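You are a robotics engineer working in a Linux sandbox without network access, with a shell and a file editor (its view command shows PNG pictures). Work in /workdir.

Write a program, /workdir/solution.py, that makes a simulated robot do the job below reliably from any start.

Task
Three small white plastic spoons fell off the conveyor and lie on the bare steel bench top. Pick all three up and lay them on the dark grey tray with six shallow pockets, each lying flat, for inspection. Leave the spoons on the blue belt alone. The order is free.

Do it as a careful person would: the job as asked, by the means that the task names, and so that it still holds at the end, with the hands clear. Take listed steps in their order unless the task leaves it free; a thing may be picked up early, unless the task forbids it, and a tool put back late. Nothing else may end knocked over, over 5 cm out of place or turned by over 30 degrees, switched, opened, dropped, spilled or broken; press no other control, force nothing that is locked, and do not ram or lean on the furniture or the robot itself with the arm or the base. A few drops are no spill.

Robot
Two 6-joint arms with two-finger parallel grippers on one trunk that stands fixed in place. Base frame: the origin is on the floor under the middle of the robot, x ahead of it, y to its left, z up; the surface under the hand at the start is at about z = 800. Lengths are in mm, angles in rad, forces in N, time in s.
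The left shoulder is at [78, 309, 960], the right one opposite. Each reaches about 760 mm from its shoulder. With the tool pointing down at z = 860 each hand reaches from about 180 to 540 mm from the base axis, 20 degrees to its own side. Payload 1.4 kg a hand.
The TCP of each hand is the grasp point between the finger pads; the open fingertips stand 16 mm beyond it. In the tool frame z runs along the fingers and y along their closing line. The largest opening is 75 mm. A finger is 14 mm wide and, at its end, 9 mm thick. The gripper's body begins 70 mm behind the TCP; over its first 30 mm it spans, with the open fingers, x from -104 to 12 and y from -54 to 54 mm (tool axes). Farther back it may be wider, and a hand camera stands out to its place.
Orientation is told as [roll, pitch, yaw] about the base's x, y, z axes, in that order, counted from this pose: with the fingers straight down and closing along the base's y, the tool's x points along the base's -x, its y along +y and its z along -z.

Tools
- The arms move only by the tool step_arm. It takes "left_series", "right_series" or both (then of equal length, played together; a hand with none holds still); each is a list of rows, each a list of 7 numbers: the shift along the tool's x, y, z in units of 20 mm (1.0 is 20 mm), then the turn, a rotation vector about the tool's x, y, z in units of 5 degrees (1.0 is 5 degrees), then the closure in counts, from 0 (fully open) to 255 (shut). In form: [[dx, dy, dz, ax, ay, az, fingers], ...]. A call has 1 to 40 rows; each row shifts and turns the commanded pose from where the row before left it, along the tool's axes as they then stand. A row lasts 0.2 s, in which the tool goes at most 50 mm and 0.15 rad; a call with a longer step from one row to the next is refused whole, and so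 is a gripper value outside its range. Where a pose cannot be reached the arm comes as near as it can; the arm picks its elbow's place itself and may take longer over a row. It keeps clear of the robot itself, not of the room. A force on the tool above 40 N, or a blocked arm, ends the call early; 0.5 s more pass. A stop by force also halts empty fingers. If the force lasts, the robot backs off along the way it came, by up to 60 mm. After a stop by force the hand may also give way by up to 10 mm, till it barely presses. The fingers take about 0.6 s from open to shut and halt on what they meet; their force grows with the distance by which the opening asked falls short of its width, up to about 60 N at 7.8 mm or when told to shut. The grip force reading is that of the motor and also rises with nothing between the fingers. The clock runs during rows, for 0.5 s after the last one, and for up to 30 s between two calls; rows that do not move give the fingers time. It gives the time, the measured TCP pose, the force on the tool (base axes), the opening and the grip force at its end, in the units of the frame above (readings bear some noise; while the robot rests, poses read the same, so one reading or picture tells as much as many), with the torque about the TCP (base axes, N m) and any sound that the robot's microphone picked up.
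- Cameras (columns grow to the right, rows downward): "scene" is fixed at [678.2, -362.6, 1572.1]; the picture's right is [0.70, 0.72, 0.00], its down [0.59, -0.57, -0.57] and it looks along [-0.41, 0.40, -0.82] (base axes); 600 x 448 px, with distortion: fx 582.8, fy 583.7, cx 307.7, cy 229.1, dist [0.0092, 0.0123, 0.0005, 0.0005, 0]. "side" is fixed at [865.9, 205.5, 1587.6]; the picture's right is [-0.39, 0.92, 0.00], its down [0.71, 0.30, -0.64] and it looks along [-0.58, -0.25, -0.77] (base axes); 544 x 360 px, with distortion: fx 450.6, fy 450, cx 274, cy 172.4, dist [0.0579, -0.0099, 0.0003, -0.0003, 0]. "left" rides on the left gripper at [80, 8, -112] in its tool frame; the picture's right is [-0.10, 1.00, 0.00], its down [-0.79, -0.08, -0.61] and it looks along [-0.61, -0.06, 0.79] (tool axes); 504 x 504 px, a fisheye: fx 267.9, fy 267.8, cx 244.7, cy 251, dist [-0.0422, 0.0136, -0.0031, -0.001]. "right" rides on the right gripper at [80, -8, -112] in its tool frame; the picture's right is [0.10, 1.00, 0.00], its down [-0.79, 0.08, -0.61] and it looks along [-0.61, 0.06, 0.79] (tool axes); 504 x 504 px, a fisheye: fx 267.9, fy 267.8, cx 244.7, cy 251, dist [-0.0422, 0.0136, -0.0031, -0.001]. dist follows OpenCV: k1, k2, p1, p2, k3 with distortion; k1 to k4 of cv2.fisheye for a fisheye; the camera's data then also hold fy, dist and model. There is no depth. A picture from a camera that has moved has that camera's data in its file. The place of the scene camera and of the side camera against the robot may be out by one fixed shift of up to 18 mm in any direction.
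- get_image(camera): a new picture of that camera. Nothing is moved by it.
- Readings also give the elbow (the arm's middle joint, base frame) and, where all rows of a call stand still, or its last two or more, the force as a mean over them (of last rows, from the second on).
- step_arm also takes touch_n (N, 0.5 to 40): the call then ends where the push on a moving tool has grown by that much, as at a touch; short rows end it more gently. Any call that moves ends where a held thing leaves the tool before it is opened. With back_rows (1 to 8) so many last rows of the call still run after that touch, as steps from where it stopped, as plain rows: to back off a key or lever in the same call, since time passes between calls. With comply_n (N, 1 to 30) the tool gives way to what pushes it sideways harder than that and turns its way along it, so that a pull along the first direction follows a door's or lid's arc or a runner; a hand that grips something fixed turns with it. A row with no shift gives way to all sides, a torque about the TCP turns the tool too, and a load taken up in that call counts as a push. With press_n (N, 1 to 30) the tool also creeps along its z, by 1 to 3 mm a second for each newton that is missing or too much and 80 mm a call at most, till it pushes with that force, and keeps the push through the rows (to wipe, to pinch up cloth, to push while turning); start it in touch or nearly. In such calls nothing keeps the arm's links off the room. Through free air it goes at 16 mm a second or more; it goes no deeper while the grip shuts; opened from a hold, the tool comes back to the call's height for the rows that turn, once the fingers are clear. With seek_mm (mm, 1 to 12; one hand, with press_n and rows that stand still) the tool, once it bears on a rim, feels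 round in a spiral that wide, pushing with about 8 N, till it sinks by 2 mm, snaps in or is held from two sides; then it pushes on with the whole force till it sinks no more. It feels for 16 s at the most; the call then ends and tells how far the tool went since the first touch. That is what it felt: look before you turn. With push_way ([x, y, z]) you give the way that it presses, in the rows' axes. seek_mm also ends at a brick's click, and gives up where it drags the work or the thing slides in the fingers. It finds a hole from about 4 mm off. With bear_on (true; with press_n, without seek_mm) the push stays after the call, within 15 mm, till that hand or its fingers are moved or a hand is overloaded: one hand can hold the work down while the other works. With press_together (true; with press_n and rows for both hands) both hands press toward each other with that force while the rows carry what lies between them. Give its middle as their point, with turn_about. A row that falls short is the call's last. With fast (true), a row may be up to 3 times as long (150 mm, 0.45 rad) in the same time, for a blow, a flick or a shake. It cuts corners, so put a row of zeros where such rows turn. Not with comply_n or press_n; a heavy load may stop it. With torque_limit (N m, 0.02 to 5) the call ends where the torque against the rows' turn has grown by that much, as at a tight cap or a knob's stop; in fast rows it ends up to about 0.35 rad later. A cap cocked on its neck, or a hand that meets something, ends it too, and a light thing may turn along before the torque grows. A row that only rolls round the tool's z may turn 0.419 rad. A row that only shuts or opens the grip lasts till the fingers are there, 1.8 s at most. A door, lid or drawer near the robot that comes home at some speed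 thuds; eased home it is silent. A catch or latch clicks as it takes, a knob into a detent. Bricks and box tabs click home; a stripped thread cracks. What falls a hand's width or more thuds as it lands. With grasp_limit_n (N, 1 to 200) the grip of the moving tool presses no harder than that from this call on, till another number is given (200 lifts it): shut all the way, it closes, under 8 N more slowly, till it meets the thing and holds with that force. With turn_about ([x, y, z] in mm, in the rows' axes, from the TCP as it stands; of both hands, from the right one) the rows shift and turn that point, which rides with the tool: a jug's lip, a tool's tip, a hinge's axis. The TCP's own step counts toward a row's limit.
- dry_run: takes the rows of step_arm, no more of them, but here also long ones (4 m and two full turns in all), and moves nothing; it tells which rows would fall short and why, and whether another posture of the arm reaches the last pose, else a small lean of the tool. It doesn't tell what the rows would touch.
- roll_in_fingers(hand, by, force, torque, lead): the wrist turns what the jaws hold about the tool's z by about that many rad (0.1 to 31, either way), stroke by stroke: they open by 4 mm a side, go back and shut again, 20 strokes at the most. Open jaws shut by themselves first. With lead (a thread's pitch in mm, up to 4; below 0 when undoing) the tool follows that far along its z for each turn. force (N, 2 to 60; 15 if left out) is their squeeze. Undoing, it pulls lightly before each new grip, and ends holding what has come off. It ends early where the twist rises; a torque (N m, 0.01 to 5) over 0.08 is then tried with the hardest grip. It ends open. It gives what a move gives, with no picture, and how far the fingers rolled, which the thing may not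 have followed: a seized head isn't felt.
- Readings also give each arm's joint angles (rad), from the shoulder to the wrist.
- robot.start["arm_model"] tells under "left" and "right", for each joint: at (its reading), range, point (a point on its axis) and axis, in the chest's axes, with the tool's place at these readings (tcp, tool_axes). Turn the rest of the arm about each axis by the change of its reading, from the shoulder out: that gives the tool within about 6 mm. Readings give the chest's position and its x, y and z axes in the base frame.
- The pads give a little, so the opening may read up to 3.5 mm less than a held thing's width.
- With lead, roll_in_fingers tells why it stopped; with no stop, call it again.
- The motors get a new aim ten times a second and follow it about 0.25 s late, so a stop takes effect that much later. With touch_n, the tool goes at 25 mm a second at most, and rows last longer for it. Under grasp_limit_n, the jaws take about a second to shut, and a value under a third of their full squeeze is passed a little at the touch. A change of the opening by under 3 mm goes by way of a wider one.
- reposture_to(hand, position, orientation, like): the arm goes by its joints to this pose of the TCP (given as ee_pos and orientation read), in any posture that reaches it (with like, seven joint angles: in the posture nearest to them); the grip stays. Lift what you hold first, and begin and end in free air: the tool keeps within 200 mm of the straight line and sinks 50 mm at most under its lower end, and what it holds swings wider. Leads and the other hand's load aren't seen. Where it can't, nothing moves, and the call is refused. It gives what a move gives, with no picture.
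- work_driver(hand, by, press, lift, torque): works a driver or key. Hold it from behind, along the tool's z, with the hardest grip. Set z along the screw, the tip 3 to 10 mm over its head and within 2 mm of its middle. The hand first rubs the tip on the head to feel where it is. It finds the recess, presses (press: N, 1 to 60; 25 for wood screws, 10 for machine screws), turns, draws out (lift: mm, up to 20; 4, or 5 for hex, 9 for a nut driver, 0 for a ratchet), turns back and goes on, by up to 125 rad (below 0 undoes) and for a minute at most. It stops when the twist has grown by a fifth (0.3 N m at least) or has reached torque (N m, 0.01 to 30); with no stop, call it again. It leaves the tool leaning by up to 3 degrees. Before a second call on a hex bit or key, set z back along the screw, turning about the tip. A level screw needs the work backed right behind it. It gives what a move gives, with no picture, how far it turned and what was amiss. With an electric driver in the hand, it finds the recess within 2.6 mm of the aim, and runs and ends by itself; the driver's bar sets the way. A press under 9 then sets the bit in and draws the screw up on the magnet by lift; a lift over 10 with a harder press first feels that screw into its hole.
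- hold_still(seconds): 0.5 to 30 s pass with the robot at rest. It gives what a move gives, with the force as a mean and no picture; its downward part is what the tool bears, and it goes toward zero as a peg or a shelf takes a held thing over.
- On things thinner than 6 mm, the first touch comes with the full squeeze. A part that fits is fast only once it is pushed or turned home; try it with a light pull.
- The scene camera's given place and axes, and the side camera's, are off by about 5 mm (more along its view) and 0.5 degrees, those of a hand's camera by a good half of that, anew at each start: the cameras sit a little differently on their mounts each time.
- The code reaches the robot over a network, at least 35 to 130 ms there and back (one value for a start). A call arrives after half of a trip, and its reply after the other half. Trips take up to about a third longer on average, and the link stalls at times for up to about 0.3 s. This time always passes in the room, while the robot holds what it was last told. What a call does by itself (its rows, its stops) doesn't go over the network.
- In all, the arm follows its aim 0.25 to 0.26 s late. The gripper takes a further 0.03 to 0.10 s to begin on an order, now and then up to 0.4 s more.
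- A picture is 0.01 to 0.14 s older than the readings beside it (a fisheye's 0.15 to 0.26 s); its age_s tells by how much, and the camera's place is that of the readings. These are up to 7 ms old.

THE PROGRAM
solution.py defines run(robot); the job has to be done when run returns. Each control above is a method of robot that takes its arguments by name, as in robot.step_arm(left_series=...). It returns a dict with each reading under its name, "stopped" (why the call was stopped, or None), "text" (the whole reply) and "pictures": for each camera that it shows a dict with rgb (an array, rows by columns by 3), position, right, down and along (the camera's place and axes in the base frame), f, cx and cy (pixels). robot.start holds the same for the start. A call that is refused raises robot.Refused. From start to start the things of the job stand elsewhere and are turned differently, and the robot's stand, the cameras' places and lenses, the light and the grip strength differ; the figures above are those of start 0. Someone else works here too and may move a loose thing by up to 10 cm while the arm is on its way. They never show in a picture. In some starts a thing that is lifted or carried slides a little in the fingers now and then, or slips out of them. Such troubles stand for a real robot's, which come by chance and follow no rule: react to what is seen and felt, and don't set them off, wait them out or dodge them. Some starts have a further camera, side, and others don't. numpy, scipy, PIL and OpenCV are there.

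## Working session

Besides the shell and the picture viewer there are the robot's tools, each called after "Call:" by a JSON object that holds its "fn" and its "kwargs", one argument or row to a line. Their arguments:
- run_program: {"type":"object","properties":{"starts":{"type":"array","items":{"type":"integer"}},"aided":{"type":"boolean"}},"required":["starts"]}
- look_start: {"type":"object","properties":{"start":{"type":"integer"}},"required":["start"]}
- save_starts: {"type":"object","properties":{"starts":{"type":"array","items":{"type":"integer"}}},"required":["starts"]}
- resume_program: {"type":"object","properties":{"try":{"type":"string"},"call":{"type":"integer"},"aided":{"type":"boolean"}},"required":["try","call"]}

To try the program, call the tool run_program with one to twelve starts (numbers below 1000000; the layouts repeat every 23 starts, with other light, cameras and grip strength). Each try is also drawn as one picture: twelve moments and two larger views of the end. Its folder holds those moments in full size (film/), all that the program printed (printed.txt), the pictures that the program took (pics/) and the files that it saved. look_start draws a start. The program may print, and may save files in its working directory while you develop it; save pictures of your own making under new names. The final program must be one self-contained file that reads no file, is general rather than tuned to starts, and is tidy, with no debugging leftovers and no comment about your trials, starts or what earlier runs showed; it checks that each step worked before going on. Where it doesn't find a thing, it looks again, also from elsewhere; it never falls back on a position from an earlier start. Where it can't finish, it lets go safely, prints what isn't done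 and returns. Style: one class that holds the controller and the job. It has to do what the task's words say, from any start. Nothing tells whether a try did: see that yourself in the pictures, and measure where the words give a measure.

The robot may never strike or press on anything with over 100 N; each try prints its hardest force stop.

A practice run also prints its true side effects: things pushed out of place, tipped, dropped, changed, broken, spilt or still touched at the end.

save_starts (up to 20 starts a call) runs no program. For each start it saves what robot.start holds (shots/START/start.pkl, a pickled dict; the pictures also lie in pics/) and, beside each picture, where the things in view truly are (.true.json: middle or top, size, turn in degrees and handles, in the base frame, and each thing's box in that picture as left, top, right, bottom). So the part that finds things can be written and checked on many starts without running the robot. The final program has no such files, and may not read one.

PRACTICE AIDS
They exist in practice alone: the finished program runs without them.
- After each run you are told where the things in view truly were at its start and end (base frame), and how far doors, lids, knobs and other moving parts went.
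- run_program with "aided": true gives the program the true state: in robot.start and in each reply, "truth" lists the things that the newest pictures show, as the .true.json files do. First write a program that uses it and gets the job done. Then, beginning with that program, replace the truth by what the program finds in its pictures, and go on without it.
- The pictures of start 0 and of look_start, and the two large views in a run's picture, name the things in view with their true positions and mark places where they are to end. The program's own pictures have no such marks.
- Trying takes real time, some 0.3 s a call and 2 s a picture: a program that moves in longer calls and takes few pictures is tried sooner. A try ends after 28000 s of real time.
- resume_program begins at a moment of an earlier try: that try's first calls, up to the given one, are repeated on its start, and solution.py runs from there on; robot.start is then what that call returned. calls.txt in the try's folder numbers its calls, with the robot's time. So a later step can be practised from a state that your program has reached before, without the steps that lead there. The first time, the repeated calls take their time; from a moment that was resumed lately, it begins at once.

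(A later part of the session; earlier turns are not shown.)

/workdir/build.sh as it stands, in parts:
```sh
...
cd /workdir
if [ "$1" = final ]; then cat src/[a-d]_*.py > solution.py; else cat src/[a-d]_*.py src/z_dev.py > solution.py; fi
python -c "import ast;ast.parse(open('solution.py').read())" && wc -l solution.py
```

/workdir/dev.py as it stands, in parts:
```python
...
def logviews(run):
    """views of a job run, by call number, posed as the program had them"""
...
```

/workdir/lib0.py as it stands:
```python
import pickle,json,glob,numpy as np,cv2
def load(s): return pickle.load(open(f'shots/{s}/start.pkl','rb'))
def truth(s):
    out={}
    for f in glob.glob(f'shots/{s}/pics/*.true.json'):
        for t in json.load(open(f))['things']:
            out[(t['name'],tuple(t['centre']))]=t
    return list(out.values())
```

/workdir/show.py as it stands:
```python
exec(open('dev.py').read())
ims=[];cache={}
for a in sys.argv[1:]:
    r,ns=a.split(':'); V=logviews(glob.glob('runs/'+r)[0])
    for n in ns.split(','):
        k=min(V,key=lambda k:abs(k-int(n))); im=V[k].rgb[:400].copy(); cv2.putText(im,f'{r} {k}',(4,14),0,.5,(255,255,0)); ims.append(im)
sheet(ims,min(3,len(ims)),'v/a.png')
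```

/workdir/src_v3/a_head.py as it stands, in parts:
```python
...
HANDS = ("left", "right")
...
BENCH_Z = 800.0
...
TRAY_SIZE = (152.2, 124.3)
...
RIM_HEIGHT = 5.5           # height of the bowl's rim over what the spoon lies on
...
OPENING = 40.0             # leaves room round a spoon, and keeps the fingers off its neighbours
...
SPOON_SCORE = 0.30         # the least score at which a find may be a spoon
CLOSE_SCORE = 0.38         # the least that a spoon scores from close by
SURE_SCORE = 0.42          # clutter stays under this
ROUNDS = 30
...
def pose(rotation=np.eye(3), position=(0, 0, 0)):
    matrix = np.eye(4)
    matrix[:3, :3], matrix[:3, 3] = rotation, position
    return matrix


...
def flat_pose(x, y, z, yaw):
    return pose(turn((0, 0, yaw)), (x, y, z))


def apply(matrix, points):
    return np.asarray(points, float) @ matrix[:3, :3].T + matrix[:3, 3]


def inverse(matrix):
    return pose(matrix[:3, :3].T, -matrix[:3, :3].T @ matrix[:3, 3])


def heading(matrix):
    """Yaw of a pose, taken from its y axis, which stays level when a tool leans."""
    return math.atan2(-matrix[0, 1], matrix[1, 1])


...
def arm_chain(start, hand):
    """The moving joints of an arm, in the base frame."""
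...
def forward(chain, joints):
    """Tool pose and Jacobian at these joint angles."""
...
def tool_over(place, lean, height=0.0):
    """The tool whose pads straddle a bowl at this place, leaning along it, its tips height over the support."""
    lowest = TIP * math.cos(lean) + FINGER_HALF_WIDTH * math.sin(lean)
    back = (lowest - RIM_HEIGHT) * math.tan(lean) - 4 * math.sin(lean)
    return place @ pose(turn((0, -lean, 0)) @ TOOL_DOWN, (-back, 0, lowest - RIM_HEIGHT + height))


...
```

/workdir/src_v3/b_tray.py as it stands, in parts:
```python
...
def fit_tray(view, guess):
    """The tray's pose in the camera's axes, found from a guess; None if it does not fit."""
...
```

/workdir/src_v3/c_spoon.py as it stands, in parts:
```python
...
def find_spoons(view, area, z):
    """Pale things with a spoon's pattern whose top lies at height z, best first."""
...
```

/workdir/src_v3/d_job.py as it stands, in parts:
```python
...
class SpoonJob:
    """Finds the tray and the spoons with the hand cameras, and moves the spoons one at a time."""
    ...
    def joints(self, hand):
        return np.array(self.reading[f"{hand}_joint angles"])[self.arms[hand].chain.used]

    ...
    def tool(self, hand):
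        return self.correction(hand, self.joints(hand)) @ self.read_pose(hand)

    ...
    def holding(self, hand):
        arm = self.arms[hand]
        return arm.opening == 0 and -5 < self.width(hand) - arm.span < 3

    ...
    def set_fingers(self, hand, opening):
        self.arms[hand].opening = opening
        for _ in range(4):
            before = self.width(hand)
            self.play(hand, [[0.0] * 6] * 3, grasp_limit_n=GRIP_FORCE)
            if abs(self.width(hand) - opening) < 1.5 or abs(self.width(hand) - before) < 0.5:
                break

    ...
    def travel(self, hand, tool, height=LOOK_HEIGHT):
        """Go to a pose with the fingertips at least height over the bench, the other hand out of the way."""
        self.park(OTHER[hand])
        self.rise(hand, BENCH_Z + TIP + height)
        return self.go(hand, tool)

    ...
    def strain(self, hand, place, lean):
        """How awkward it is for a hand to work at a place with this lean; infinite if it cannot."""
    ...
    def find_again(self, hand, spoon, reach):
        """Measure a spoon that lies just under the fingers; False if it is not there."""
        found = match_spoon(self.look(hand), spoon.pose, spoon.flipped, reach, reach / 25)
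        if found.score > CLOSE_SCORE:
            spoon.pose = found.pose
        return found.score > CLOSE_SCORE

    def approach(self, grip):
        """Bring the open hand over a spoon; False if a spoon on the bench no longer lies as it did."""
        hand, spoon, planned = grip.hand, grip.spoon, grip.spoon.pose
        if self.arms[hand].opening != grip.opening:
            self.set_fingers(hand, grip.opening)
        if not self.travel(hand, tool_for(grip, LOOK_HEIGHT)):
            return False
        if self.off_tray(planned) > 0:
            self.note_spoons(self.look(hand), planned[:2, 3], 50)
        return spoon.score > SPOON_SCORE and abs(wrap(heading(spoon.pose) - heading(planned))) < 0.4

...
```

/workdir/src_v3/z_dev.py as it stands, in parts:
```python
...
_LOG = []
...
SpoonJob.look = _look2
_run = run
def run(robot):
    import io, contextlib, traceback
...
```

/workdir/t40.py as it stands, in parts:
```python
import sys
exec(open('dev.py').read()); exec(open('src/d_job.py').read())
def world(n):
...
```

View /workdir/v/a.png

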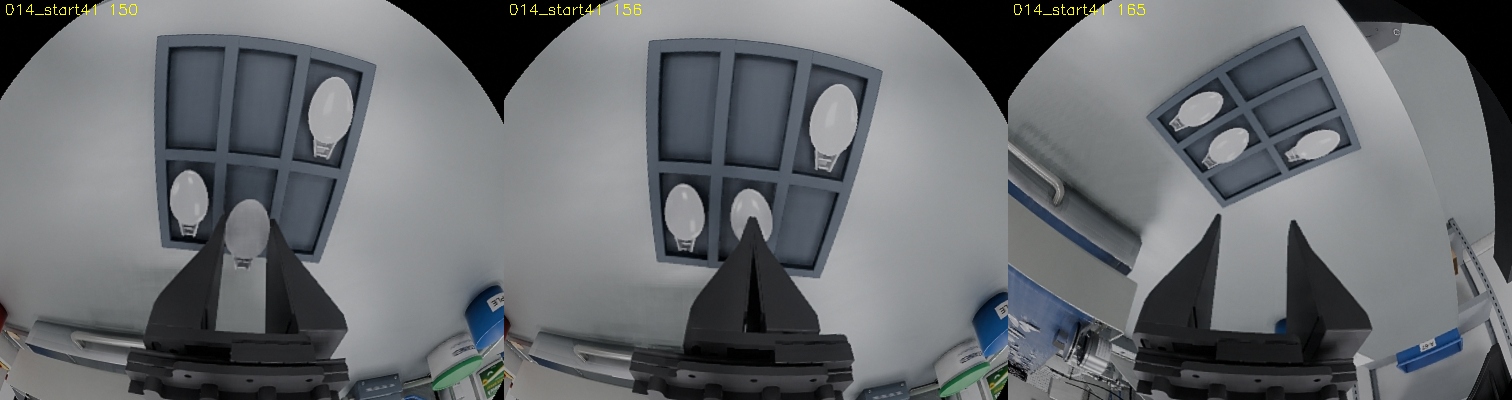

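```bash
cd /workdir && python - <<'EOF'
p='src/z_dev.py'; s=open(p).read()
s=s.replace('''_run = run
''','''_drive = SpoonJob.drive
def _drive2(self, hand, change, *a, **k):
    arm = self.arms[hand]; q = self.joints(hand); d = arm.direction.copy(); t0 = self.tool(hand)
    o = _drive(self, hand, change, *a, **k)
    _LOG.append(('drive', dict(n=self.robot.n, hand=hand, q=q, change=change, before=d, after=arm.direction.copy(), got=self.joints(hand) - q, done=o, k=k, a=a, t0=t0, t1=self.tool(hand), holding=self.holding(hand)))); return o
SpoonJob.drive = _drive2
_run = run
''')
open(p,'w').write(s)
p='src/a_head.py'; s=open(p).read()
s=s.replace('''CLOSE_SCORE = 0.38         # the least that a spoon scores from close by
''','''CLOSE_SCORE = 0.35         # the least that a spoon scores from straight above
''')
open(p,'w').write(s)
p='src/d_job.py'; s=open(p).read()
s=s.replace('''        if found.score > CLOSE_SCORE:
            spoon.pose = found.pose
        return found.score > CLOSE_SCORE
''','''        if found.score > SPOON_SCORE:
            spoon.pose = found.pose
        return found.score > SPOON_SCORE
''').replace("return spoon.score > SPOON_SCORE and abs(","return spoon.score > CLOSE_SCORE and abs(")
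open(p,'w').write(s)
EOF
cat > harness_drop2.py <<'EOF'


# ======== practice harness: the first few lays let the spoon fall on or near the tray instead
_lay = SpoonJob.lay
def _lay2(j, grip, held):
    if not hasattr(j, 'rng'): j.rng = np.random.default_rng(int(abs(j.robot.start['right_ee_pos'][0] * 1000 + j.robot.start['left_ft_force'][1] * 100))); j.drops = 0; j.nl = 0
    j.nl += 1
    if j.drops >= 3 or j.nl % 2 == 0 and j.nl > 2: return _lay(j, grip, held)
    rng = j.rng; hand = grip.hand; j.drops += 1
    for _ in range(300):
        q = rng.uniform(-1, 1, 2) * np.array(TRAY_SIZE) / 2
        if rng.random() < _EDGE:
            ax = rng.integers(2); q[ax] = rng.choice([-1, 1]) * (TRAY_SIZE[ax] / 2 + rng.uniform(-6, 14))
        p = apply(j.tray, (*q, 0))
        place = flat_pose(p[0], p[1], BENCH_Z + RIM_HEIGHT, rng.uniform(-1.5, 1.5))
        if j.strain(hand, place, grip.lean) < 1.5 and p[0] > j.tray[0, 3] - 30: break
    j.travel(hand, tool_over(place, grip.lean, rng.uniform(*_HEIGHT)), 35)
    j.set_fingers(hand, OPENING)
    j.nudges = 0
    print('DROPPED at tray coords', q)
    return False
_EDGE, _HEIGHT = 0.5, (20, 35)
SpoonJob.lay = _lay2
EOF
cat src/[a-d]_*.py src/z_dev.py harness_drop2.py > solution.py
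```

```text
(no output)
```

Call:
{"fn": "run_program", "kwargs": {
  "starts": [36,37,40,42,33,34],
  "aided": true
}}

```text
start 36: the program ran to its end; ended at 627 s after 413 calls; force stops 0; side effects: none; picture: runs/015_start36/film.png
truly, at the start (base frame, mm): plastic spoon middle [317.0, 291.0, 803.0], turned -99.0 degrees; sample tray middle [342.0, 67.0, 805.0], turned 157.0 degrees; plastic spoon middle [340.0, -209.0, 803.0], turned 59.0 degrees; plastic spoon middle [285.0, -120.0, 803.0], turned -132.0 degrees; sample cup middle [521.0, 400.0, 828.0], turned -90.0 degrees; catch tray middle [654.0, -71.0, 825.0], turned -90.0 degrees; scrap cup middle [575.0, -385.0, 828.0], turned -90.0 degrees; measuring wheel middle [715.0, 94.0, 932.0], turned to -0.0 degrees (shut 0.0, open 360.0); tare key middle [508.0, 507.0, 836.0], slid to -0.0 (shut 0.0, open 2.0); encoder arm middle [731.0, 131.0, 929.0], turned to -0.0 degrees (shut 0.0, open 100.0); tub lid middle [646.0, 405.0, 856.0], turned -90.0 degrees; batch tub middle [646.0, 405.0, 829.0], turned -90.0 degrees
truly, at the end (base frame, mm): plastic spoon middle [376.0, 52.0, 808.0], turned -22.0 degrees; sample tray middle [342.0, 67.0, 805.0], turned 157.0 degrees; plastic spoon middle [359.0, 17.0, 808.0], turned -29.0 degrees; plastic spoon middle [391.0, 90.0, 808.0], turned -23.0 degrees; sample cup middle [521.0, 400.0, 828.0], turned -90.0 degrees; tare key middle [508.0, 507.0, 836.0], slid to -0.0 (shut 0.0, open 2.0); scrap cup middle [575.0, -385.0, 828.0], turned -90.0 degrees; start button middle [572.0, -505.0, 874.0], slid to -0.0 (shut 0.0, open 4.0); tub lid middle [646.0, 405.0, 856.0], turned -90.0 degrees; stop button middle [572.0, -575.0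, 874.0], slid to -0.0 (shut 0.0, open 4.0); bench scale middle [576.0, 550.0, 821.0], turned -90.0 degrees; batch tub middle [646.0, 405.0, 829.0], turned -90.0 degrees; speed dial middle [645.0, -505.0, 883.0], turned to 0.0 degrees (shut 0.0, open 120.0)
truly, parts that move: measuring wheel turns from 0 (shut) to 360 (open) degrees: -0 at the start, -0 to -0 on the way, -0 at the end; tare key slides from 0 (shut) to 2 (open) mm: -0 at the start, -0 to -0 on the way, -0 at the end; encoder arm turns from 0 (shut) to 100 (open) degrees: -0 at the start, -0 to -0 on the way, -0 at the end; start button slides from 0 (shut) to 4 (open) mm: -0 at the start, -0 to -0 on the way, -0 at the end; stop button slides from 0 (shut) to 4 (open) mm: -0 at the start, -0 to -0 on the way, -0 at the end; speed dial turns from 0 (shut) to 120 (open) degrees: 0 at the start, 0 to 0 on the way, 0 at the end; direction switch turns from 0 (shut) to 60 (open) degrees: 0 at the start, 0 to 0 on the way, 0 at the end; main switch turns from 0 (shut) to 90 (open) degrees: 90 at the start, 90 to 90 on the way, 90 at the end
Done: all three spoons lie flat in pockets of the tray.

start 37: the program ran to its end; ended at 692 s after 410 calls; force stops 0; side effects: none; picture: runs/015_start37/film.png
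truly, at the start (base frame, mm): plastic spoon middle [341.0, 210.0, 803.0], turned -131.0 degrees; sample tray middle [381.0, -8.0, 805.0], turned -33.0 degrees; plastic spoon middle [528.0, -102.0, 803.0], turned 105.0 degrees; plastic spoon middle [387.0, -236.0, 803.0], turned 12.0 degrees; tare key middle [554.0, 457.0, 836.0], slid to -0.0 (shut 0.0, open 2.0); sample cup middle [567.0, 350.0, 828.0], turned -90.0 degrees; bench scale middle [622.0, 500.0, 821.0], turned -90.0 degrees; batch card middle [572.0, 675.0, 801.0], turned -86.0 degrees; tub lid middle [692.0, 355.0, 856.0], turned -90.0 degrees; batch tub middle [692.0, 355.0, 829.0], turned -90.0 degrees
truly, at the end (base frame, mm): plastic spoon middle [407.0, -24.0, 808.0], turned 166.0 degrees; sample tray middle [381.0, -8.0, 805.0], turned -33.0 degrees; plastic spoon middle [431.0, 8.0, 808.0], turned 149.0 degrees; plastic spoon middle [404.0, -13.0, 814.0], turned 0.0 degrees; sample cup middle [567.0, 350.0, 828.0], turned -90.0 degrees; tare key middle [554.0, 457.0, 836.0], slid to -0.0 (shut 0.0, open 2.0); scrap cup middle [625.0, -435.0, 828.0], turned -90.0 degrees; bench scale middle [622.0, 500.0, 821.0], turned -90.0 degrees; start button middle [622.0, -555.0, 874.0], slid to -0.0 (shut 0.0, open 4.0)
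truly, parts that move: tare key slides from 0 (shut) to 2 (open) mm: -0 at the start, -0 to -0 on the way, -0 at the end; start button slides from 0 (shut) to 4 (open) mm: -0 at the start, -0 to -0 on the way, -0 at the end; encoder arm turns from 0 (shut) to 100 (open) degrees: -0 at the start, -0 to -0 on the way, -0 at the end; measuring wheel turns from 0 (shut) to 360 (open) degrees: -0 at the start, -0 to -0 on the way, -0 at the end; speed dial turns from 0 (shut) to 120 (open) degrees: 0 at the start, 0 to 0 on the way, 0 at the end; stop button slides from 0 (shut) to 4 (open) mm: -0 at the start, -0 to -0 on the way, -0 at the end
Not done: 1 of 3 spoons lie on the tray, 1 of them flat in a pocket.

start 40: the program ran to its end; ended at 427 s after 282 calls; force stops 0; side effects: none; picture: runs/015_start40/film.png
truly, at the start (base frame, mm): plastic spoon middle [350.0, 135.0, 803.0], turned 110.0 degrees; sample tray middle [323.0, -30.0, 805.0], turned 73.0 degrees; plastic spoon middle [271.0, -306.0, 803.0], turned 97.0 degrees; plastic spoon middle [287.0, -172.0, 803.0], turned -98.0 degrees; scrap cup middle [525.0, -485.0, 828.0], turned -90.0 degrees; catch tray middle [604.0, -171.0, 825.0], turned -90.0 degrees; sample cup middle [486.0, 300.0, 828.0], turned -90.0 degrees; measuring wheel middle [665.0, -6.0, 932.0], turned to -0.0 degrees (shut 0.0, open 360.0); encoder arm middle [681.0, 31.0, 929.0], turned to -0.0 degrees (shut 0.0, open 100.0); start button middle [522.0, -605.0, 874.0], slid to -0.0 (shut 0.0, open 4.0); scorched spoon middle [614.0, -506.0, 807.0], turned 86.0 degrees; inspection dish middle [645.0, -475.0, 808.0], turned -90.0 degrees; tare key middle [473.0, 407.0, 836.0], slid to -0.0 (shut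 0.0, open 2.0); tub lid middle [611.0, 305.0, 856.0], turned -90.0 degrees
truly, at the end (base frame, mm): plastic spoon middle [313.0, -57.0, 808.0], turned -107.0 degrees; sample tray middle [323.0, -28.0, 805.0], turned 73.0 degrees; plastic spoon middle [298.0, 19.0, 808.0], turned -106.0 degrees; plastic spoon middle [333.0, 4.0, 808.0], turned -109.0 degrees; tare key middle [473.0, 407.0, 836.0], slid to -0.0 (shut 0.0, open 2.0); sample cup middle [486.0, 300.0, 828.0], turned -90.0 degrees; scrap cup middle [525.0, -485.0, 828.0], turned -90.0 degrees; bench scale middle [541.0, 450.0, 821.0], turned -90.0 degrees; tub lid middle [611.0, 305.0, 856.0], turned -90.0 degrees; batch tub middle [611.0, 305.0, 829.0], turned -90.0 degrees; start button middle [522.0, -605.0, 874.0], slid to -0.0 (shut 0.0, open 4.0); batch card middle [491.0, 625.0, 801.0], turned -86.0 degrees; catch tray middle [604.0, -171.0, 825.0], turned -90.0 degrees; speed dial middle [595.0, -605.0, 883.0], turned to 0.0 degrees (shut 0.0, open 120.0)
truly, parts that move: measuring wheel turns from 0 (shut) to 360 (open) degrees: -0 at the start, -0 to -0 on the way, -0 at the end; encoder arm turns from 0 (shut) to 100 (open) degrees: -0 at the start, -0 to -0 on the way, -0 at the end; start button slides from 0 (shut) to 4 (open) mm: -0 at the start, -0 to -0 on the way, -0 at the end; tare key slides from 0 (shut) to 2 (open) mm: -0 at the start, -0 to -0 on the way, -0 at the end; pressure knob turns from 0 (shut) to 180 (open) degrees: 180 at the start, 180 to 180 on the way, 180 at the end; speed dial turns from 0 (shut) to 120 (open) degrees: 0 at the start, 0 to 0 on the way, 0 at the end; stop button slides from 0 (shut) to 4 (open) mm: -0 at the start, -0 to -0 on the way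, -0 at the end
Done: all three spoons lie flat in pockets of the tray.

start 42: the program ran to its end; ended at 374 s after 257 calls; force stops 0; side effects: none; picture: runs/015_start42/film.png
truly, at the start (base frame, mm): plastic spoon middle [425.0, 184.0, 803.0], turned -87.0 degrees; sample tray middle [405.0, 70.0, 805.0], turned -7.0 degrees; plastic spoon middle [348.0, -238.0, 803.0], turned -129.0 degrees; plastic spoon middle [408.0, -53.0, 803.0], turned 88.0 degrees; tare key middle [485.0, 507.0, 836.0], slid to -0.0 (shut 0.0, open 2.0); sample cup middle [498.0, 400.0, 828.0], turned -90.0 degrees; bench scale middle [553.0, 550.0, 821.0], turned -90.0 degrees; tub lid middle [623.0, 405.0, 856.0], turned -90.0 degrees; scrap cup middle [575.0, -385.0, 828.0], turned -90.0 degrees; batch card middle [503.0, 725.0, 801.0], turned -86.0 degrees; batch tub middle [623.0, 405.0, 829.0], turned -90.0 degrees; catch tray middle [654.0, -71.0, 825.0], turned -90.0 degrees
truly, at the end (base frame, mm): plastic spoon middle [379.0, 111.0, 808.0], turned 0.0 degrees; sample tray middle [405.0, 70.0, 805.0], turned -6.0 degrees; plastic spoon middle [369.0, 74.0, 808.0], turned 173.0 degrees; plastic spoon middle [433.0, 25.0, 808.0], turned -8.0 degrees; sample cup middle [498.0, 400.0, 828.0], turned -90.0 degrees; tare key middle [485.0, 507.0, 836.0], slid to -0.0 (shut 0.0, open 2.0); scrap cup middle [575.0, -385.0, 828.0], turned -90.0 degrees; start button middle [572.0, -505.0, 874.0], slid to -0.0 (shut 0.0, open 4.0); tub lid middle [623.0, 405.0, 856.0], turned -90.0 degrees; bench scale middle [553.0, 550.0, 821.0], turned -90.0 degrees; batch tub middle [623.0, 405.0, 829.0], turned -90.0 degrees; stop button middle [572.0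, -575.0, 874.0], slid to -0.0 (shut 0.0, open 4.0); speed dial middle [645.0, -505.0, 883.0], turned to 0.0 degrees (shut 0.0, open 120.0)
truly, parts that move: tare key slides from 0 (shut) to 2 (open) mm: -0 at the start, -0 to -0 on the way, -0 at the end; start button slides from 0 (shut) to 4 (open) mm: -0 at the start, -0 to -0 on the way, -0 at the end; stop button slides from 0 (shut) to 4 (open) mm: -0 at the start, -0 to -0 on the way, -0 at the end; speed dial turns from 0 (shut) to 120 (open) degrees: 0 at the start, 0 to 0 on the way, 0 at the end; measuring wheel turns from 0 (shut) to 360 (open) degrees: -0 at the start, -0 to -0 on the way, -0 at the end; encoder arm turns from 0 (shut) to 100 (open) degrees: -0 at the start, -0 to -0 on the way, -0 at the end; direction switch turns from 0 (shut) to 60 (open) degrees: 0 at the start, 0 to 0 on the way, 0 at the end
Done: all three spoons lie flat in pockets of the tray.

start 33: the program ran to its end; ended at 484 s after 334 calls; force stops 0; side effects: none; picture: runs/015_start33/film.png
truly, at the start (base frame, mm): plastic spoon middle [422.0, 236.0, 803.0], turned 69.0 degrees; sample tray middle [363.0, 57.0, 805.0], turned 172.0 degrees; plastic spoon middle [358.0, -78.0, 803.0], turned 90.0 degrees; plastic spoon middle [343.0, -238.0, 803.0], turned 87.0 degrees; sample cup middle [512.0, 350.0, 828.0], turned -90.0 degrees; tare key middle [499.0, 457.0, 836.0], slid to -0.0 (shut 0.0, open 2.0); tub lid middle [637.0, 355.0, 856.0], turned -90.0 degrees; batch tub middle [637.0, 355.0, 829.0], turned -90.0 degrees; catch tray middle [654.0, -121.0, 825.0], turned -90.0 degrees; measuring wheel middle [715.0, 44.0, 932.0], turned to -0.0 degrees (shut 0.0, open 360.0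); encoder arm middle [731.0, 81.0, 929.0], turned to -0.0 degrees (shut 0.0, open 100.0); bench scale middle [567.0, 500.0, 821.0], turned -90.0 degrees; scrap cup middle [575.0, -435.0, 828.0], turned -90.0 degrees
truly, at the end (base frame, mm): plastic spoon middle [400.0, 52.0, 808.0], turned 171.0 degrees; sample tray middle [363.0, 57.0, 805.0], turned 172.0 degrees; plastic spoon middle [334.0, 102.0, 808.0], turned -28.0 degrees; plastic spoon middle [326.0, 62.0, 808.0], turned 14.0 degrees; sample cup middle [512.0, 350.0, 828.0], turned -90.0 degrees; tare key middle [499.0, 457.0, 836.0], slid to -0.0 (shut 0.0, open 2.0); scrap cup middle [575.0, -435.0, 828.0], turned -90.0 degrees; bench scale middle [567.0, 500.0, 821.0], turned -90.0 degrees; tub lid middle [637.0, 355.0, 856.0], turned -90.0 degrees; start button middle [572.0, -555.0, 874.0], slid to -0.0 (shut 0.0, open 4.0); batch tub middle [637.0, 355.0, 829.0], turned -90.0 degrees
truly, parts that move: tare key slides from 0 (shut) to 2 (open) mm: -0 at the start, -0 to -0 on the way, -0 at the end; measuring wheel turns from 0 (shut) to 360 (open) degrees: -0 at the start, -0 to -0 on the way, -0 at the end; encoder arm turns from 0 (shut) to 100 (open) degrees: -0 at the start, -0 to -0 on the way, -0 at the end; start button slides from 0 (shut) to 4 (open) mm: -0 at the start, -0 to -0 on the way, -0 at the end; stop button slides from 0 (shut) to 4 (open) mm: -0 at the start, -0 to -0 on the way, -0 at the end; speed dial turns from 0 (shut) to 120 (open) degrees: 0 at the start, 0 to 0 on the way, 0 at the end
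Done: all three spoons lie flat in pockets of the tray.

start 34: the program ran to its end; ended at 396 s after 250 calls; force stops 0; side effects: none; picture: runs/015_start34/film.png
truly, at the start (base frame, mm): plastic spoon middle [410.0, 226.0, 803.0], turned -15.0 degrees; sample tray middle [398.0, 6.0, 805.0], turned 116.0 degrees; plastic spoon middle [321.0, -155.0, 803.0], turned 22.0 degrees; plastic spoon middle [322.0, -257.0, 803.0], turned -73.0 degrees; sample cup middle [490.0, 350.0, 828.0], turned -90.0 degrees; catch tray middle [654.0, -121.0, 825.0], turned -90.0 degrees; scrap cup middle [575.0, -435.0, 828.0], turned -90.0 degrees; measuring wheel middle [715.0, 44.0, 932.0], turned to -0.0 degrees (shut 0.0, open 360.0)
truly, at the end (base frame, mm): plastic spoon middle [410.0, 60.0, 808.0], turned -54.0 degrees; sample tray middle [391.0, 9.0, 805.0], turned 115.0 degrees; plastic spoon middle [341.0, 27.0, 808.0], turned 117.0 degrees; plastic spoon middle [374.0, -40.0, 808.0], turned -67.0 degrees; sample cup middle [490.0, 350.0, 828.0], turned -90.0 degrees; tare key middle [477.0, 457.0, 836.0], slid to -0.0 (shut 0.0, open 2.0); scrap cup middle [575.0, -435.0, 828.0], turned -90.0 degrees; bench scale middle [545.0, 500.0, 821.0], turned -90.0 degrees; tub lid middle [615.0, 355.0, 856.0], turned -90.0 degrees; batch tub middle [615.0, 355.0, 829.0], turned -90.0 degrees; start button middle [572.0, -555.0, 874.0], slid to -0.0 (shut 0.0, open 4.0); stop button middle [572.0, -625.0, 874.0], slid to -0.0 (shut 0.0, open 4.0)
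truly, parts that move: measuring wheel turns from 0 (shut) to 360 (open) degrees: -0 at the start, -0 to -0 on the way, -0 at the end; start button slides from 0 (shut) to 4 (open) mm: -0 at the start, -0 to -0 on the way, -0 at the end; tare key slides from 0 (shut) to 2 (open) mm: -0 at the start, -0 to -0 on the way, -0 at the end; encoder arm turns from 0 (shut) to 100 (open) degrees: -0 at the start, -0 to -0 on the way, -0 at the end; speed dial turns from 0 (shut) to 120 (open) degrees: 0 at the start, 0 to 0 on the way, 0 at the end; stop button slides from 0 (shut) to 4 (open) mm: -0 at the start, -0 to -0 on the way, -0 at the end
Done: all three spoons lie flat in pockets of the tray.
```

```bash
cd /workdir && cat > tt.py <<'EOF'
import sys,re,pickle,glob,math
for pat in sys.argv[1:]:
  for r in sorted(glob.glob('runs/'+pat)):
    L=pickle.load(open(r+'/log.pkl','rb')); T={}
    for i,(t,o) in enumerate(L):
        if t=='view': T[o['n']]=L[i-1][1].get('truth')
    print('==',r)
    for l in open(r+'/trace.txt'):
        l=re.sub(r' cpu[0-9.]+','',l.rstrip()).replace(' 805.5','').replace('; the commanded','#').split('#')[0]
        l=re.sub(r'(\d)\.\d(?=[ )])',r'\1',l)
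        if 'inspect_tray' in l:
            n=int(re.match(r'\[\d+-(\d+)',l)[1]); t=T.get(n) or []
            tr=[x for x in t if x['name']=='sample tray']; s=''
            if tr:
                c=tr[0]['centre']; a=math.radians(tr[0]['yaw'])
                for x in t:
                    dx,dy=x['centre'][0]-c[0],x['centre'][1]-c[1]
                    if x['name']=='plastic spoon' and math.hypot(dx,dy)<125 and (x['centre'][2]!=808 or x['tilt'] not in (0,180)):
                        s+=' (%.0f %.0f %.0f y%.0f t%d)'%(dx*math.cos(a)+dy*math.sin(a),dy*math.cos(a)-dx*math.sin(a),x['centre'][2],(x['yaw']-tr[0]['yaw']+180)%360-180,x['tilt'])
            print(l.split('|')[0].replace('inspect_tray True ',''),'TRUE',s)
        elif re.search(r'plan |slide |BUMP|STOP|FAILED|pick none|one:|DROPPED|\] survey',l): print(l[:110].replace('at tray coords','').replace(' open 40',''))
EOF
python tt.py 015_start36 015_start37
```

```text
== runs/015_start36
[0-41 t49] survey (294 294 -98)0.63/0 (269 -118 -131)0.65/0 (331 -199 60)0.55/0
[41-44 t82] laid   TRUE 
[44-44 t82] plan left (294 294 -98) turned 180 lean 0 cost 0.27
   STOP 63 stopped in row 3 (left hand): the held thing left the tool
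[62-63 t111] go FAILED left (293 292 851 82) [-3 -0 12.2] [-0  1  0. ] deg
DROPPED  [ 18.86 -15.98]
[71-74 t128] laid   TRUE 
[74-74 t128] plan right (331 -199 60) turned -0 lean 0 cost 0.24
DROPPED  [-23  73.4]
[103-106 t172] laid   TRUE  (-26 87 803 y-124 t0)
[106-106 t172] plan right (322 -12 35) turned 20 lean 0 cost 2.18
DROPPED  [-32.66  38.05]
[133-137 t218] laid [1 2](-34 43 -0 118)ASKEW0.63  TRUE  (-32 40 812 y117 t6)
[137-160 t251] slide left (340 16 814 -84) -> (350 22 816 -22)
[160-164 t254] laid [2](-35 46 -0 118)ASKEW0.66  TRUE  (-32 40 812 y119 t6)
[164-182 t281] slide left (340 17 815 -83) -> (351 22 817 -22)
[182-186 t284] laid [2](-33 46 -0 126)ASKEW0.67  TRUE  (-30 40 812 y125 t7)
[186-204 t309] slide left (338 17 815 -76) -> (351 22 817 -22)
[204-208 t312] laid [2](-34 46 -0 131)ASKEW0.70  TRUE  (-30 40 812 y130 t6)
[208-225 t337] slide left (340 18 815 -72) -> (351 22 817 -22)
[225-229 t340] laid [2](-35 45 -0 134)ASKEW0.70  TRUE  (-31 40 812 y134 t6)
[229-250 t371] slide right (341 19 815 -70) -> (351 23 817 -22)
[250-254 t374] laid [2](-36 42 -0 143)ASKEW0.67  TRUE  (-32 40 812 y144 t6)
[254-271 t399] slide right (344 20 814 -63) -> (350 22 816 -22)
[271-275 t402] laid [2]  TRUE 
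[275-275 t402] plan left (269 -118 -131) turned -0 lean 0 cost 0.17
[321-325 t467] laid [0] [2]  TRUE 
[336-376 t545] survey (290 296 -86)0.69/0 (256 115 67)0.31/0F (581 -48 -88)0.34/0F (400 32 -112)0.32/0F (274 2
[376-380 t578] laid [2] [0](-42 -40 -0 14)ASKEW0.53  TRUE 
[380-380 t578] plan left (290 296 -86) turned -0 lean 0 cost 0.25
[408-412 t622] laid [0] [1] [2]  TRUE 
Done: all three spoons lie flat in pockets of the tray.
== runs/015_start37
[0-40 t48] survey (327 211 -131)0.78/0 (680 335 -67)0.31/0 (523 -96 105)0.74/0 (387 -235 13)0.80/0 (177 -6 131
[40-43 t81] laid   TRUE 
[43-43 t81] plan right (523 -96 105) turned 180 lean 0 cost 1.29
DROPPED  [ -6.38 -20.77]
[77-80 t131] laid [0 1](-11 -19 -0 76)ASKEW0.65  TRUE  (11 20 814 y-107 t0)
[80-108 t171] slide left (393 1 814 -139) -> (423 9 816 147)
[108-112 t175] laid [0]  TRUE 
[112-112 t175] plan left (327 211 -131) turned 180 lean 0 cost 0.31
[112-119 t189] pick none
[123-123 t194] plan left (352 160 -132) turned 180 lean 0 cost 0.35
DROPPED  [-20.42  16.43]
[151-154 t237] laid [0] [1](-16 6 -0 31)ASKEW0.80  TRUE  (19 -3 810 y-150 t3)
[154-177 t268] slide right (383 -19 814 175) -> (402 -23 816 148)
[177-181 t272] laid [1](-21 1 -0 24)ASKEW0.80 [0]  TRUE  (25 -0 809 y-155 t1)
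[181-210 t305] slide right (390 -22 815 172) -> (401 -22 817 147)
[210-214 t309] laid [1] [0]  TRUE 
[214-214 t309] plan right (387 -235 13) turned 0 lean 0 cost 0.19
DROPPED  [-28.75  -3.81]
[245-248 t353] laid [0]  TRUE  (31 1 808 y-161 t2) (22 8 814 y33 t2)
[248-248 t353] plan left (330 210 -131) turned 180 lean 0 cost 0.31
[248-252 t363] pick none
[274-315 t465] survey (680 335 -67)0.31/1 (321 89 142)0.30/1 (318 -49 145)0.30/0F
[315-318 t497] laid [0]  TRUE  (31 1 808 y-161 t2) (22 8 814 y33 t2)
[321-366 t570] survey (680 335 -67)0.31/1 (321 58 -122)0.32/1F (325 -68 -1)0.33/0
[366-369 t604] laid [0]  TRUE  (31 1 808 y-161 t2) (22 8 814 y33 t2)
[372-406 t662] survey (680 335 -67)0.31/1 (321 58 -122)0.32/1F (319 -77 -127)0.33/1
[406-409 t688] laid [0]  TRUE  (31 1 808 y-161 t2) (22 8 814 y33 t2)
Not done: 1 of 3 spoons lie on the tray, 1 of them flat in a pocket.
```

```bash
cd /workdir && python tt.py 015_start{40,42,33,34} | grep -v "\] survey"; python show.py 015_start37:248,318 015_start36:380
```

```text
== runs/015_start40
[39-42 t83] laid   TRUE 
[42-42 t83] plan right (261 -303 96) turned 180 lean 0 cost 0.24
[42-45 t94] pick none
[49-49 t100] plan left (342 141 109) turned 180 lean 0 cost 0.17
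DROPPED  [ 12.91 -61.14]
[77-80 t147] laid   TRUE  (10 -85 806 y120 t7)
[80-80 t147] plan right (398 -49 -163) turned 160 lean 0 cost 2.07
DROPPED  [-21  -18.92]
[110-113 t197] laid [0 1 4](-19 -17 -0 -164)ASKEW0.67  TRUE  (-16 -16 814 y-160 t1)
[113-132 t226] slide left (325 -57 814 -90) -> (302 -69 816 -106)
[132-136 t230] laid [1](-33 -8 -0 -180)ASKEW0.58  TRUE  (-25 -7 811 y-177 t16)
[136-165 t264] slide left (310 -60 815 -106) -> (304 -69 817 -106)
[165-169 t267] laid [1]  TRUE 
[169-169 t267] plan right (277 -178 -99) turned 180 lean 0 cost 0.12
DROPPED  [-4.79 11.82]
[196-199 t310] laid [1] [1 4](3 6 -0 -177)ASKEW0.61  TRUE  (6 6 814 y-176 t12)
[199-222 t343] slide left (307 -28 814 -100) -> (324 -2 816 -107)
[222-226 t346] laid [4](18 1 -0 -179)ASKEW0.78 [1]  TRUE  (23 2 809 y-180 t2)
[226-244 t371] slide left (318 -9 814 -106) -> (324 0 816 -107)
[244-248 t375] laid [4] [1]  TRUE 
[248-248 t375] plan right (229 -385 96) turned 180 lean 0 cost 0.11
[277-281 t422] laid [1] [4] [5]  TRUE 
Done: all three spoons lie flat in pockets of the tray.
== runs/015_start42
[40-43 t81] laid   TRUE  (6 116 803 y-80 t0) (18 -122 803 y95 t0)
[43-43 t81] plan right (407 -54 88) turned -0 lean 0 cost 0.38
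DROPPED  [-14.98  40.65]
[73-77 t130] laid [2 5](-14 48 -0 161)ASKEW0.66  TRUE  (6 116 803 y-80 t0) (8 -49 814 y-22 t0)
[77-99 t163] slide left (410 12 814 -32) -> (440 24 816 -7)
[99-103 t169] laid [2]  TRUE  (8 115 803 y-81 t0) (34 -42 808 y-2 t2)
[103-103 t169] plan left (427 177 -87) turned -0 lean 0 cost 0.36
DROPPED  [ 12.88 -58.73]
[130-133 t211] laid [2] [3](21 -39 -0 -170)FASKEW0.70  TRUE  (-26 38 811 y8 t173) (34 -42 808 y-2 t2)
[133-152 t235] slide left (389 107 814 -1) -> (379 107 816 -7)
[152-157 t240] laid [3]F [2]  TRUE  (33 -42 808 y-2 t2)
[157-157 t240] plan right (340 -248 -130) turned 180 lean 0 cost 0.32
DROPPED  [11.87 61 ]
[188-192 t287] laid [2] [3]F  TRUE  (-17 -77 803 y-168 t0) (33 -42 808 y-2 t2)
[192-192 t287] plan none
[192-213 t317] slide right (374 -10 -176) -> (365 -42 -175)
[217-220 t326] laid [2] [3]F  TRUE  (-22 -115 803 y-170 t0) (33 -42 808 y-2 t2)
[220-220 t326] plan left (367 -48 -177) turned 180 lean 0 cost 0.28
[252-256 t369] laid [4] [3]F [2]  TRUE  (33 -42 808 y-2 t2)
Done: all three spoons lie flat in pockets of the tray.
== runs/015_start33
[41-45 t81] laid   TRUE 
[45-45 t81] plan left (438 238 67) turned 180 lean 0 cost 0.46
   STOP 67 stopped in row 24 (left hand): the held thing left the tool
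DROPPED  [ 16.21 -50.47]
[74-78 t136] laid   TRUE  (15 -72 811 y53 t21)
[78-78 t136] plan right (349 -236 87) turned 0 lean 0 cost 0.30
   STOP 100 stopped in row 10 (right hand): the held thing left the tool
DROPPED  [12.65 17.56]
[107-110 t181] laid [4 5](18 5 -0 -152)FASKEW0.87  TRUE  (15 -72 811 y52 t21) (24 11 814 y-151 t180)
[110-131 t211] slide left (352 45 814 21) -> (340 60 816 -9)
[131-135 t214] laid [4](30 0 -0 -148)FASKEW0.71  TRUE  (18 -81 803 y29 t0) (35 2 811 y-151 t169)
[135-153 t238] slide left (342 59 814 24) -> (342 60 816 -8)
[153-157 t241] laid [4](31 0 -0 -150)FASKEW0.72  TRUE  (18 -81 803 y29 t0) (35 1 811 y-152 t169)
[157-175 t265] slide left (340 59 814 22) -> (342 60 816 -8)
[175-180 t269] laid [4](32 -0 -0 -151)FASKEW0.74  TRUE  (18 -81 803 y29 t0) (36 0 811 y-153 t170)
[180-201 t294] slide left (340 60 814 21) -> (342 60 816 -9)
[201-205 t298] laid [4](32 -0 -0 -152)FASKEW0.71  TRUE  (18 -81 803 y29 t0) (36 0 811 y-154 t170)
[205-223 t321] slide left (339 60 814 19) -> (342 60 816 -9)
[223-227 t324] laid [4]F  TRUE  (18 -81 803 y29 t0)
[227-227 t324] plan right (365 -74 88) turned -0 lean 0 cost 0.20
DROPPED  [ 27.88 -37.57]
[257-260 t372] laid [4]F [3]  TRUE  (18 -81 803 y29 t0)
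[260-260 t372] plan none
[260-264 t386] slide left (361 134 -159) -> (403 156 -132)
[268-271 t397] laid [3] [4]F  TRUE  (18 -81 803 y29 t0)
[271-271 t397] plan none
[271-291 t428] slide left (361 134 -159) -> (386 161 -159)
[295-298 t437] laid [3] [4]F  TRUE  (-2 -106 803 y29 t0)
[298-298 t437] plan left (385 159 -160) turned 180 lean 0 cost 0.09
[329-333 t479] laid [3] [1] [4]F  TRUE 
Done: all three spoons lie flat in pockets of the tray.
== runs/015_start34
[41-44 t86] laid   TRUE 
[44-44 t86] plan right (311 -266 -73) turned -0 lean 0 cost 0.41
DROPPED  [-63.79  24.14]
[70-73 t133] laid [1 2](-62 26 -0 -98)ASKEW0.65  TRUE  (-62 31 814 y-101 t0)
[73-93 t164] slide right (392 -60 814 15) -> (372 -47 816 -64)
[93-97 t169] laid [2](-47 36 -0 -142)ASKEW0.83  TRUE  (-44 39 812 y-140 t7)
[97-117 t199] slide right (369 -49 814 -29) -> (365 -43 816 -65)
[117-121 t202] laid [2]  TRUE 
[121-121 t202] plan left (408 223 -16) turned -0 lean 0 cost 0.17
DROPPED  [ 32.84 -40.49]
[151-154 t251] laid [3] [2]  TRUE 
[154-154 t251] plan right (314 -155 22) turned -0 lean 0 cost 0.16
DROPPED  [-87.47  44.69]
[182-185 t298] laid [2] [3]  TRUE  (-92 41 807 y-152 t23)
[185-185 t298] plan none
[185-209 t333] slide right (389 -101 -47) -> (390 -118 -49)
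[213-217 t344] laid [2] [3]  TRUE  (-101 38 803 y-146 t0)
[217-217 t344] plan right (394 -106 -32) turned 0 lean 0 cost 0.31
[244-249 t391] laid [2] [5] [3]  TRUE 
Done: all three spoons lie flat in pockets of the tray.
```

View /workdir/v/a.png

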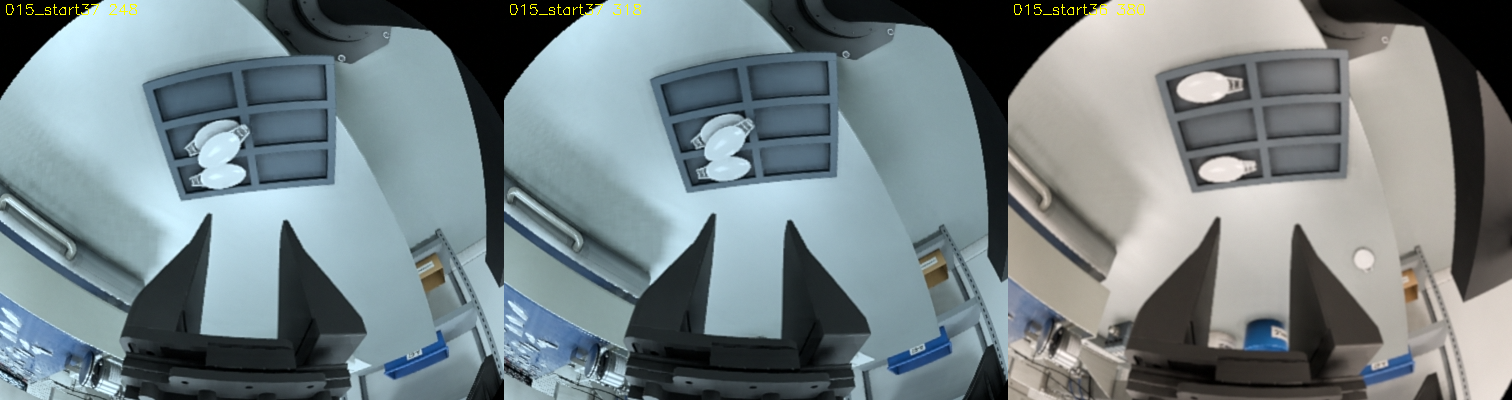

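```bash
cd /workdir && cat > t42.py <<'EOF'
exec(open('dev.py').read())
np.set_printoptions(precision=1,suppress=True,linewidth=200)
for r in sorted(glob.glob('runs/'+sys.argv[1])):
    L=pickle.load(open(r+'/log.pkl','rb'))
    for h in HANDS:
        D=[o for t,o in L if t=='drive' and o['hand']==h and o['done'] and 'press_n' not in o['k']]
        s=''
        for j in range(6):
            rev=[(o['got'][j]-o['change'][j])*o['after'][j]*1000 for o in D if o['before'][j]*o['after'][j]<0 and abs(o['change'][j])>.004]
            same=[(o['got'][j]-o['change'][j])*o['after'][j]*1000 for o in D if o['before'][j]*o['after'][j]>0 and abs(o['change'][j])>.004]
            s+=' | %+4.0f~%2.0f %+3.0f~%2.0f'%(np.median(rev),np.std(rev),np.median(same),np.std(same)) if rev and same else ' | -'
        print(r[-7:],h[0],len(D),s)
        Z=[]
        for o in D:
            if 'touch_n' in o['k']:
                ch=arm_chain(L[0][1],h); want=forward(ch,o['q']+o['change'])[0]; got=forward(ch,o['q']+o['got'])[0]
                Z.append(got[2,3]-want[2,3])
        print('      descents z err',np.round(Z).astype(int))
EOF
python t42.py '015*'; cat > t43.py <<'EOF'
exec(open('dev.py').read())
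def P(m): return '(%.0f %.0f %.0f)'%(*m[:2,3],math.degrees(heading(m)))
for r,n in (('015_start37',248),('015_start37',318),('015_start36',380)):
    v=logviews('runs/'+r)[n]; f=fit_tray(v,v.tray0); T=v.pose@f.frame; T=flat_pose(*T[:3,3],heading(T))
    _p=peaks
    for sp,most in ((40,7),(16,7),(16,12),(8,12)):
        peaks=lambda a,b,c,d,e,s,l,m:_p(a,b,c,d,e,sp,l,most)
        print(r,n,sp,most,[(P(inverse(T)@s.pose),round(s.score,2),s.flipped) for s in find_spoons(v,[(a-100,a+100) for a in T[:2,3]],T[2,3]-.5)])
    peaks=_p
EOF
python t43.py
```

```text
start33 l 130  |   +1~ 3  -1~ 2 |   -2~ 9  -1~ 5 |   +1~ 9  -3~ 6 |   +0~ 6  -3~ 9 |   -0~ 5  +1~ 2 |   -1~ 4  -1~ 5
      descents z err [ 1  3  0 -1  1  1  0 -1 -2]
start33 r 45  |   +1~ 4  -0~25 |   +6~106  -2~ 7 |   +3~153  -3~17 |   -5~110  -3~12 |   +3~ 6  +0~ 4 |   -2~463  -1~ 4
      descents z err [ 1 -2]
start34 l 24  |   +0~ 2  +0~ 4 |   -2~ 7  +3~ 5 |   -2~12  -1~ 9 |   +0~ 8  -3~ 7 |   +2~ 4  +1~ 0 |   +6~ 7  -2~ 3
      descents z err [1]
start34 r 104  |   -1~ 4  -0~ 4 |   -5~10  -0~ 8 |   -1~13  -3~ 8 |   -3~12  -3~ 9 |   +3~ 5  +1~ 2 |   +1~ 4  -1~ 5
      descents z err [-1  3  3  0  4  2  0]
start36 l 131  |   +1~ 4  -1~ 3 |   -2~11  -1~ 4 |   +5~ 9  -2~ 8 |   +2~ 6  -4~10 |   +1~ 4  +0~ 4 |   -1~ 5  -0~ 6
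      descents z err [ 0  4  1  0 -2 -2  2  1  1]
start36 r 84  |   -1~ 4  +1~ 3 |   +3~10  -0~10 |   +8~ 7  -3~10 |   +1~ 7  -4~ 9 |   +3~ 4  -3~ 2 |   -1~ 4  +0~ 3
      descents z err [ 2  2 -2  2]
start37 l 79  |   +2~ 3  +0~ 2 |   +1~ 8  +3~10 |   +1~ 9  -1~ 9 |   +1~ 6  -3~ 9 |   +3~ 7  +1~ 6 |   -1~ 5  -1~ 5
      descents z err [-2 -1  0]
start37 r 118  |   -0~ 3  -0~ 2 |   -0~ 9  +1~ 8 |   +3~ 9  -2~11 |   -2~ 7  -1~10 |   +2~ 6  -2~ 4 |   +0~ 6  +0~ 4
      descents z err [ 1  0 -2  1]
start40 l 89  |   -1~ 3  -1~ 4 |   -4~14  +0~ 6 |   +4~15  -3~11 |   -5~ 9  -3~ 9 |   +3~ 6  -0~ 4 |   +2~ 5  -0~ 5
      descents z err [ 0 -3  2  1  1]
start40 r 64  |   +0~ 4  -1~ 4 |   +1~ 7  +1~ 4 |   -0~ 8  -4~ 7 |   +2~ 6  -3~ 8 |   +2~ 4  +1~ 5 |   -1~ 3  +0~ 4
      descents z err [2 0 1 1]
start42 l 75  |   -0~ 3  -0~ 2 |   +0~11  +1~ 6 |   +1~18  -3~ 9 |   +2~10  -3~10 |   +4~ 4  -5~ 1 |   +1~ 3  -2~ 5
      descents z err [-1  3  0  1  0]
start42 r 61  |   +1~ 5  -1~ 4 |   -1~13  +0~ 8 |   -5~10  -3~ 9 |   -4~11  -4~ 8 |   +3~ 7  +2~ 3 |   +3~ 5  +1~ 4
      descents z err [3 3 1]
015_start37 248 40 7 [('(-29 -41 2)', 0.65, False), ('(-26 0 20)', np.float32(0.61), False), ('(8 78 -151)', 0.35, False), ('(23 67 -0)', np.float32(0.31), True)]
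015_start37 248 16 7 [('(-29 -41 2)', 0.65, False), ('(-26 0 20)', np.float32(0.61), False), ('(-26 -14 -148)', 0.59, False), ('(8 78 -151)', 0.35, False)]
015_start37 248 16 12 [('(-29 -41 2)', 0.65, False), ('(-26 0 20)', np.float32(0.61), False), ('(-26 -14 -148)', 0.59, False), ('(8 78 -151)', 0.35, False), ('(23 67 -0)', np.float32(0.31), True)]
015_start37 248 8 12 [('(-29 -41 2)', 0.65, False), ('(-26 0 20)', np.float32(0.61), False), ('(-26 -14 -148)', 0.59, False), ('(8 78 -151)', 0.35, False)]
015_start37 318 40 7 [('(-29 -41 2)', 0.68, False), ('(-26 0 20)', np.float32(0.61), False), ('(10 77 -155)', 0.33, False), ('(80 -23 91)', 0.32, True)]
015_start37 318 16 7 [('(-29 -41 2)', 0.68, False), ('(-26 0 20)', np.float32(0.61), False), ('(-26 -14 -147)', 0.61, False), ('(10 77 -155)', 0.33, False), ('(80 -23 91)', 0.32, True)]
015_start37 318 16 12 [('(-29 -41 2)', 0.68, False), ('(-26 0 20)', np.float32(0.61), False), ('(-26 -14 -147)', 0.61, False), ('(10 77 -155)', 0.33, False), ('(80 -23 91)', 0.32, True), ('(94 -25 -58)', 0.31, True)]
015_start37 318 8 12 [('(-29 -41 2)', 0.68, False), ('(-26 0 20)', np.float32(0.61), False), ('(-26 -14 -147)', 0.61, False), ('(10 77 -155)', 0.33, False), ('(80 -23 91)', 0.32, True)]
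015_start36 380 40 7 [('(-40 40 173)', 0.74, False), ('(-42 -40 14)', 0.53, False)]
015_start36 380 16 7 [('(-40 40 173)', 0.74, False), ('(-42 -40 14)', 0.53, False), ('(40 67 -178)', 0.3, True)]
015_start36 380 16 12 [('(-40 40 173)', 0.74, False), ('(-42 -40 14)', 0.53, False), ('(80 -24 -91)', 0.31, True), ('(40 67 -178)', 0.3, True)]
015_start36 380 8 12 [('(-40 40 173)', 0.74, False), ('(-42 -40 14)', 0.53, False), ('(-30 -41 -164)', 0.32, False), ('(80 -24 -91)', 0.31, True), ('(40 67 -178)', 0.3, True)]
```

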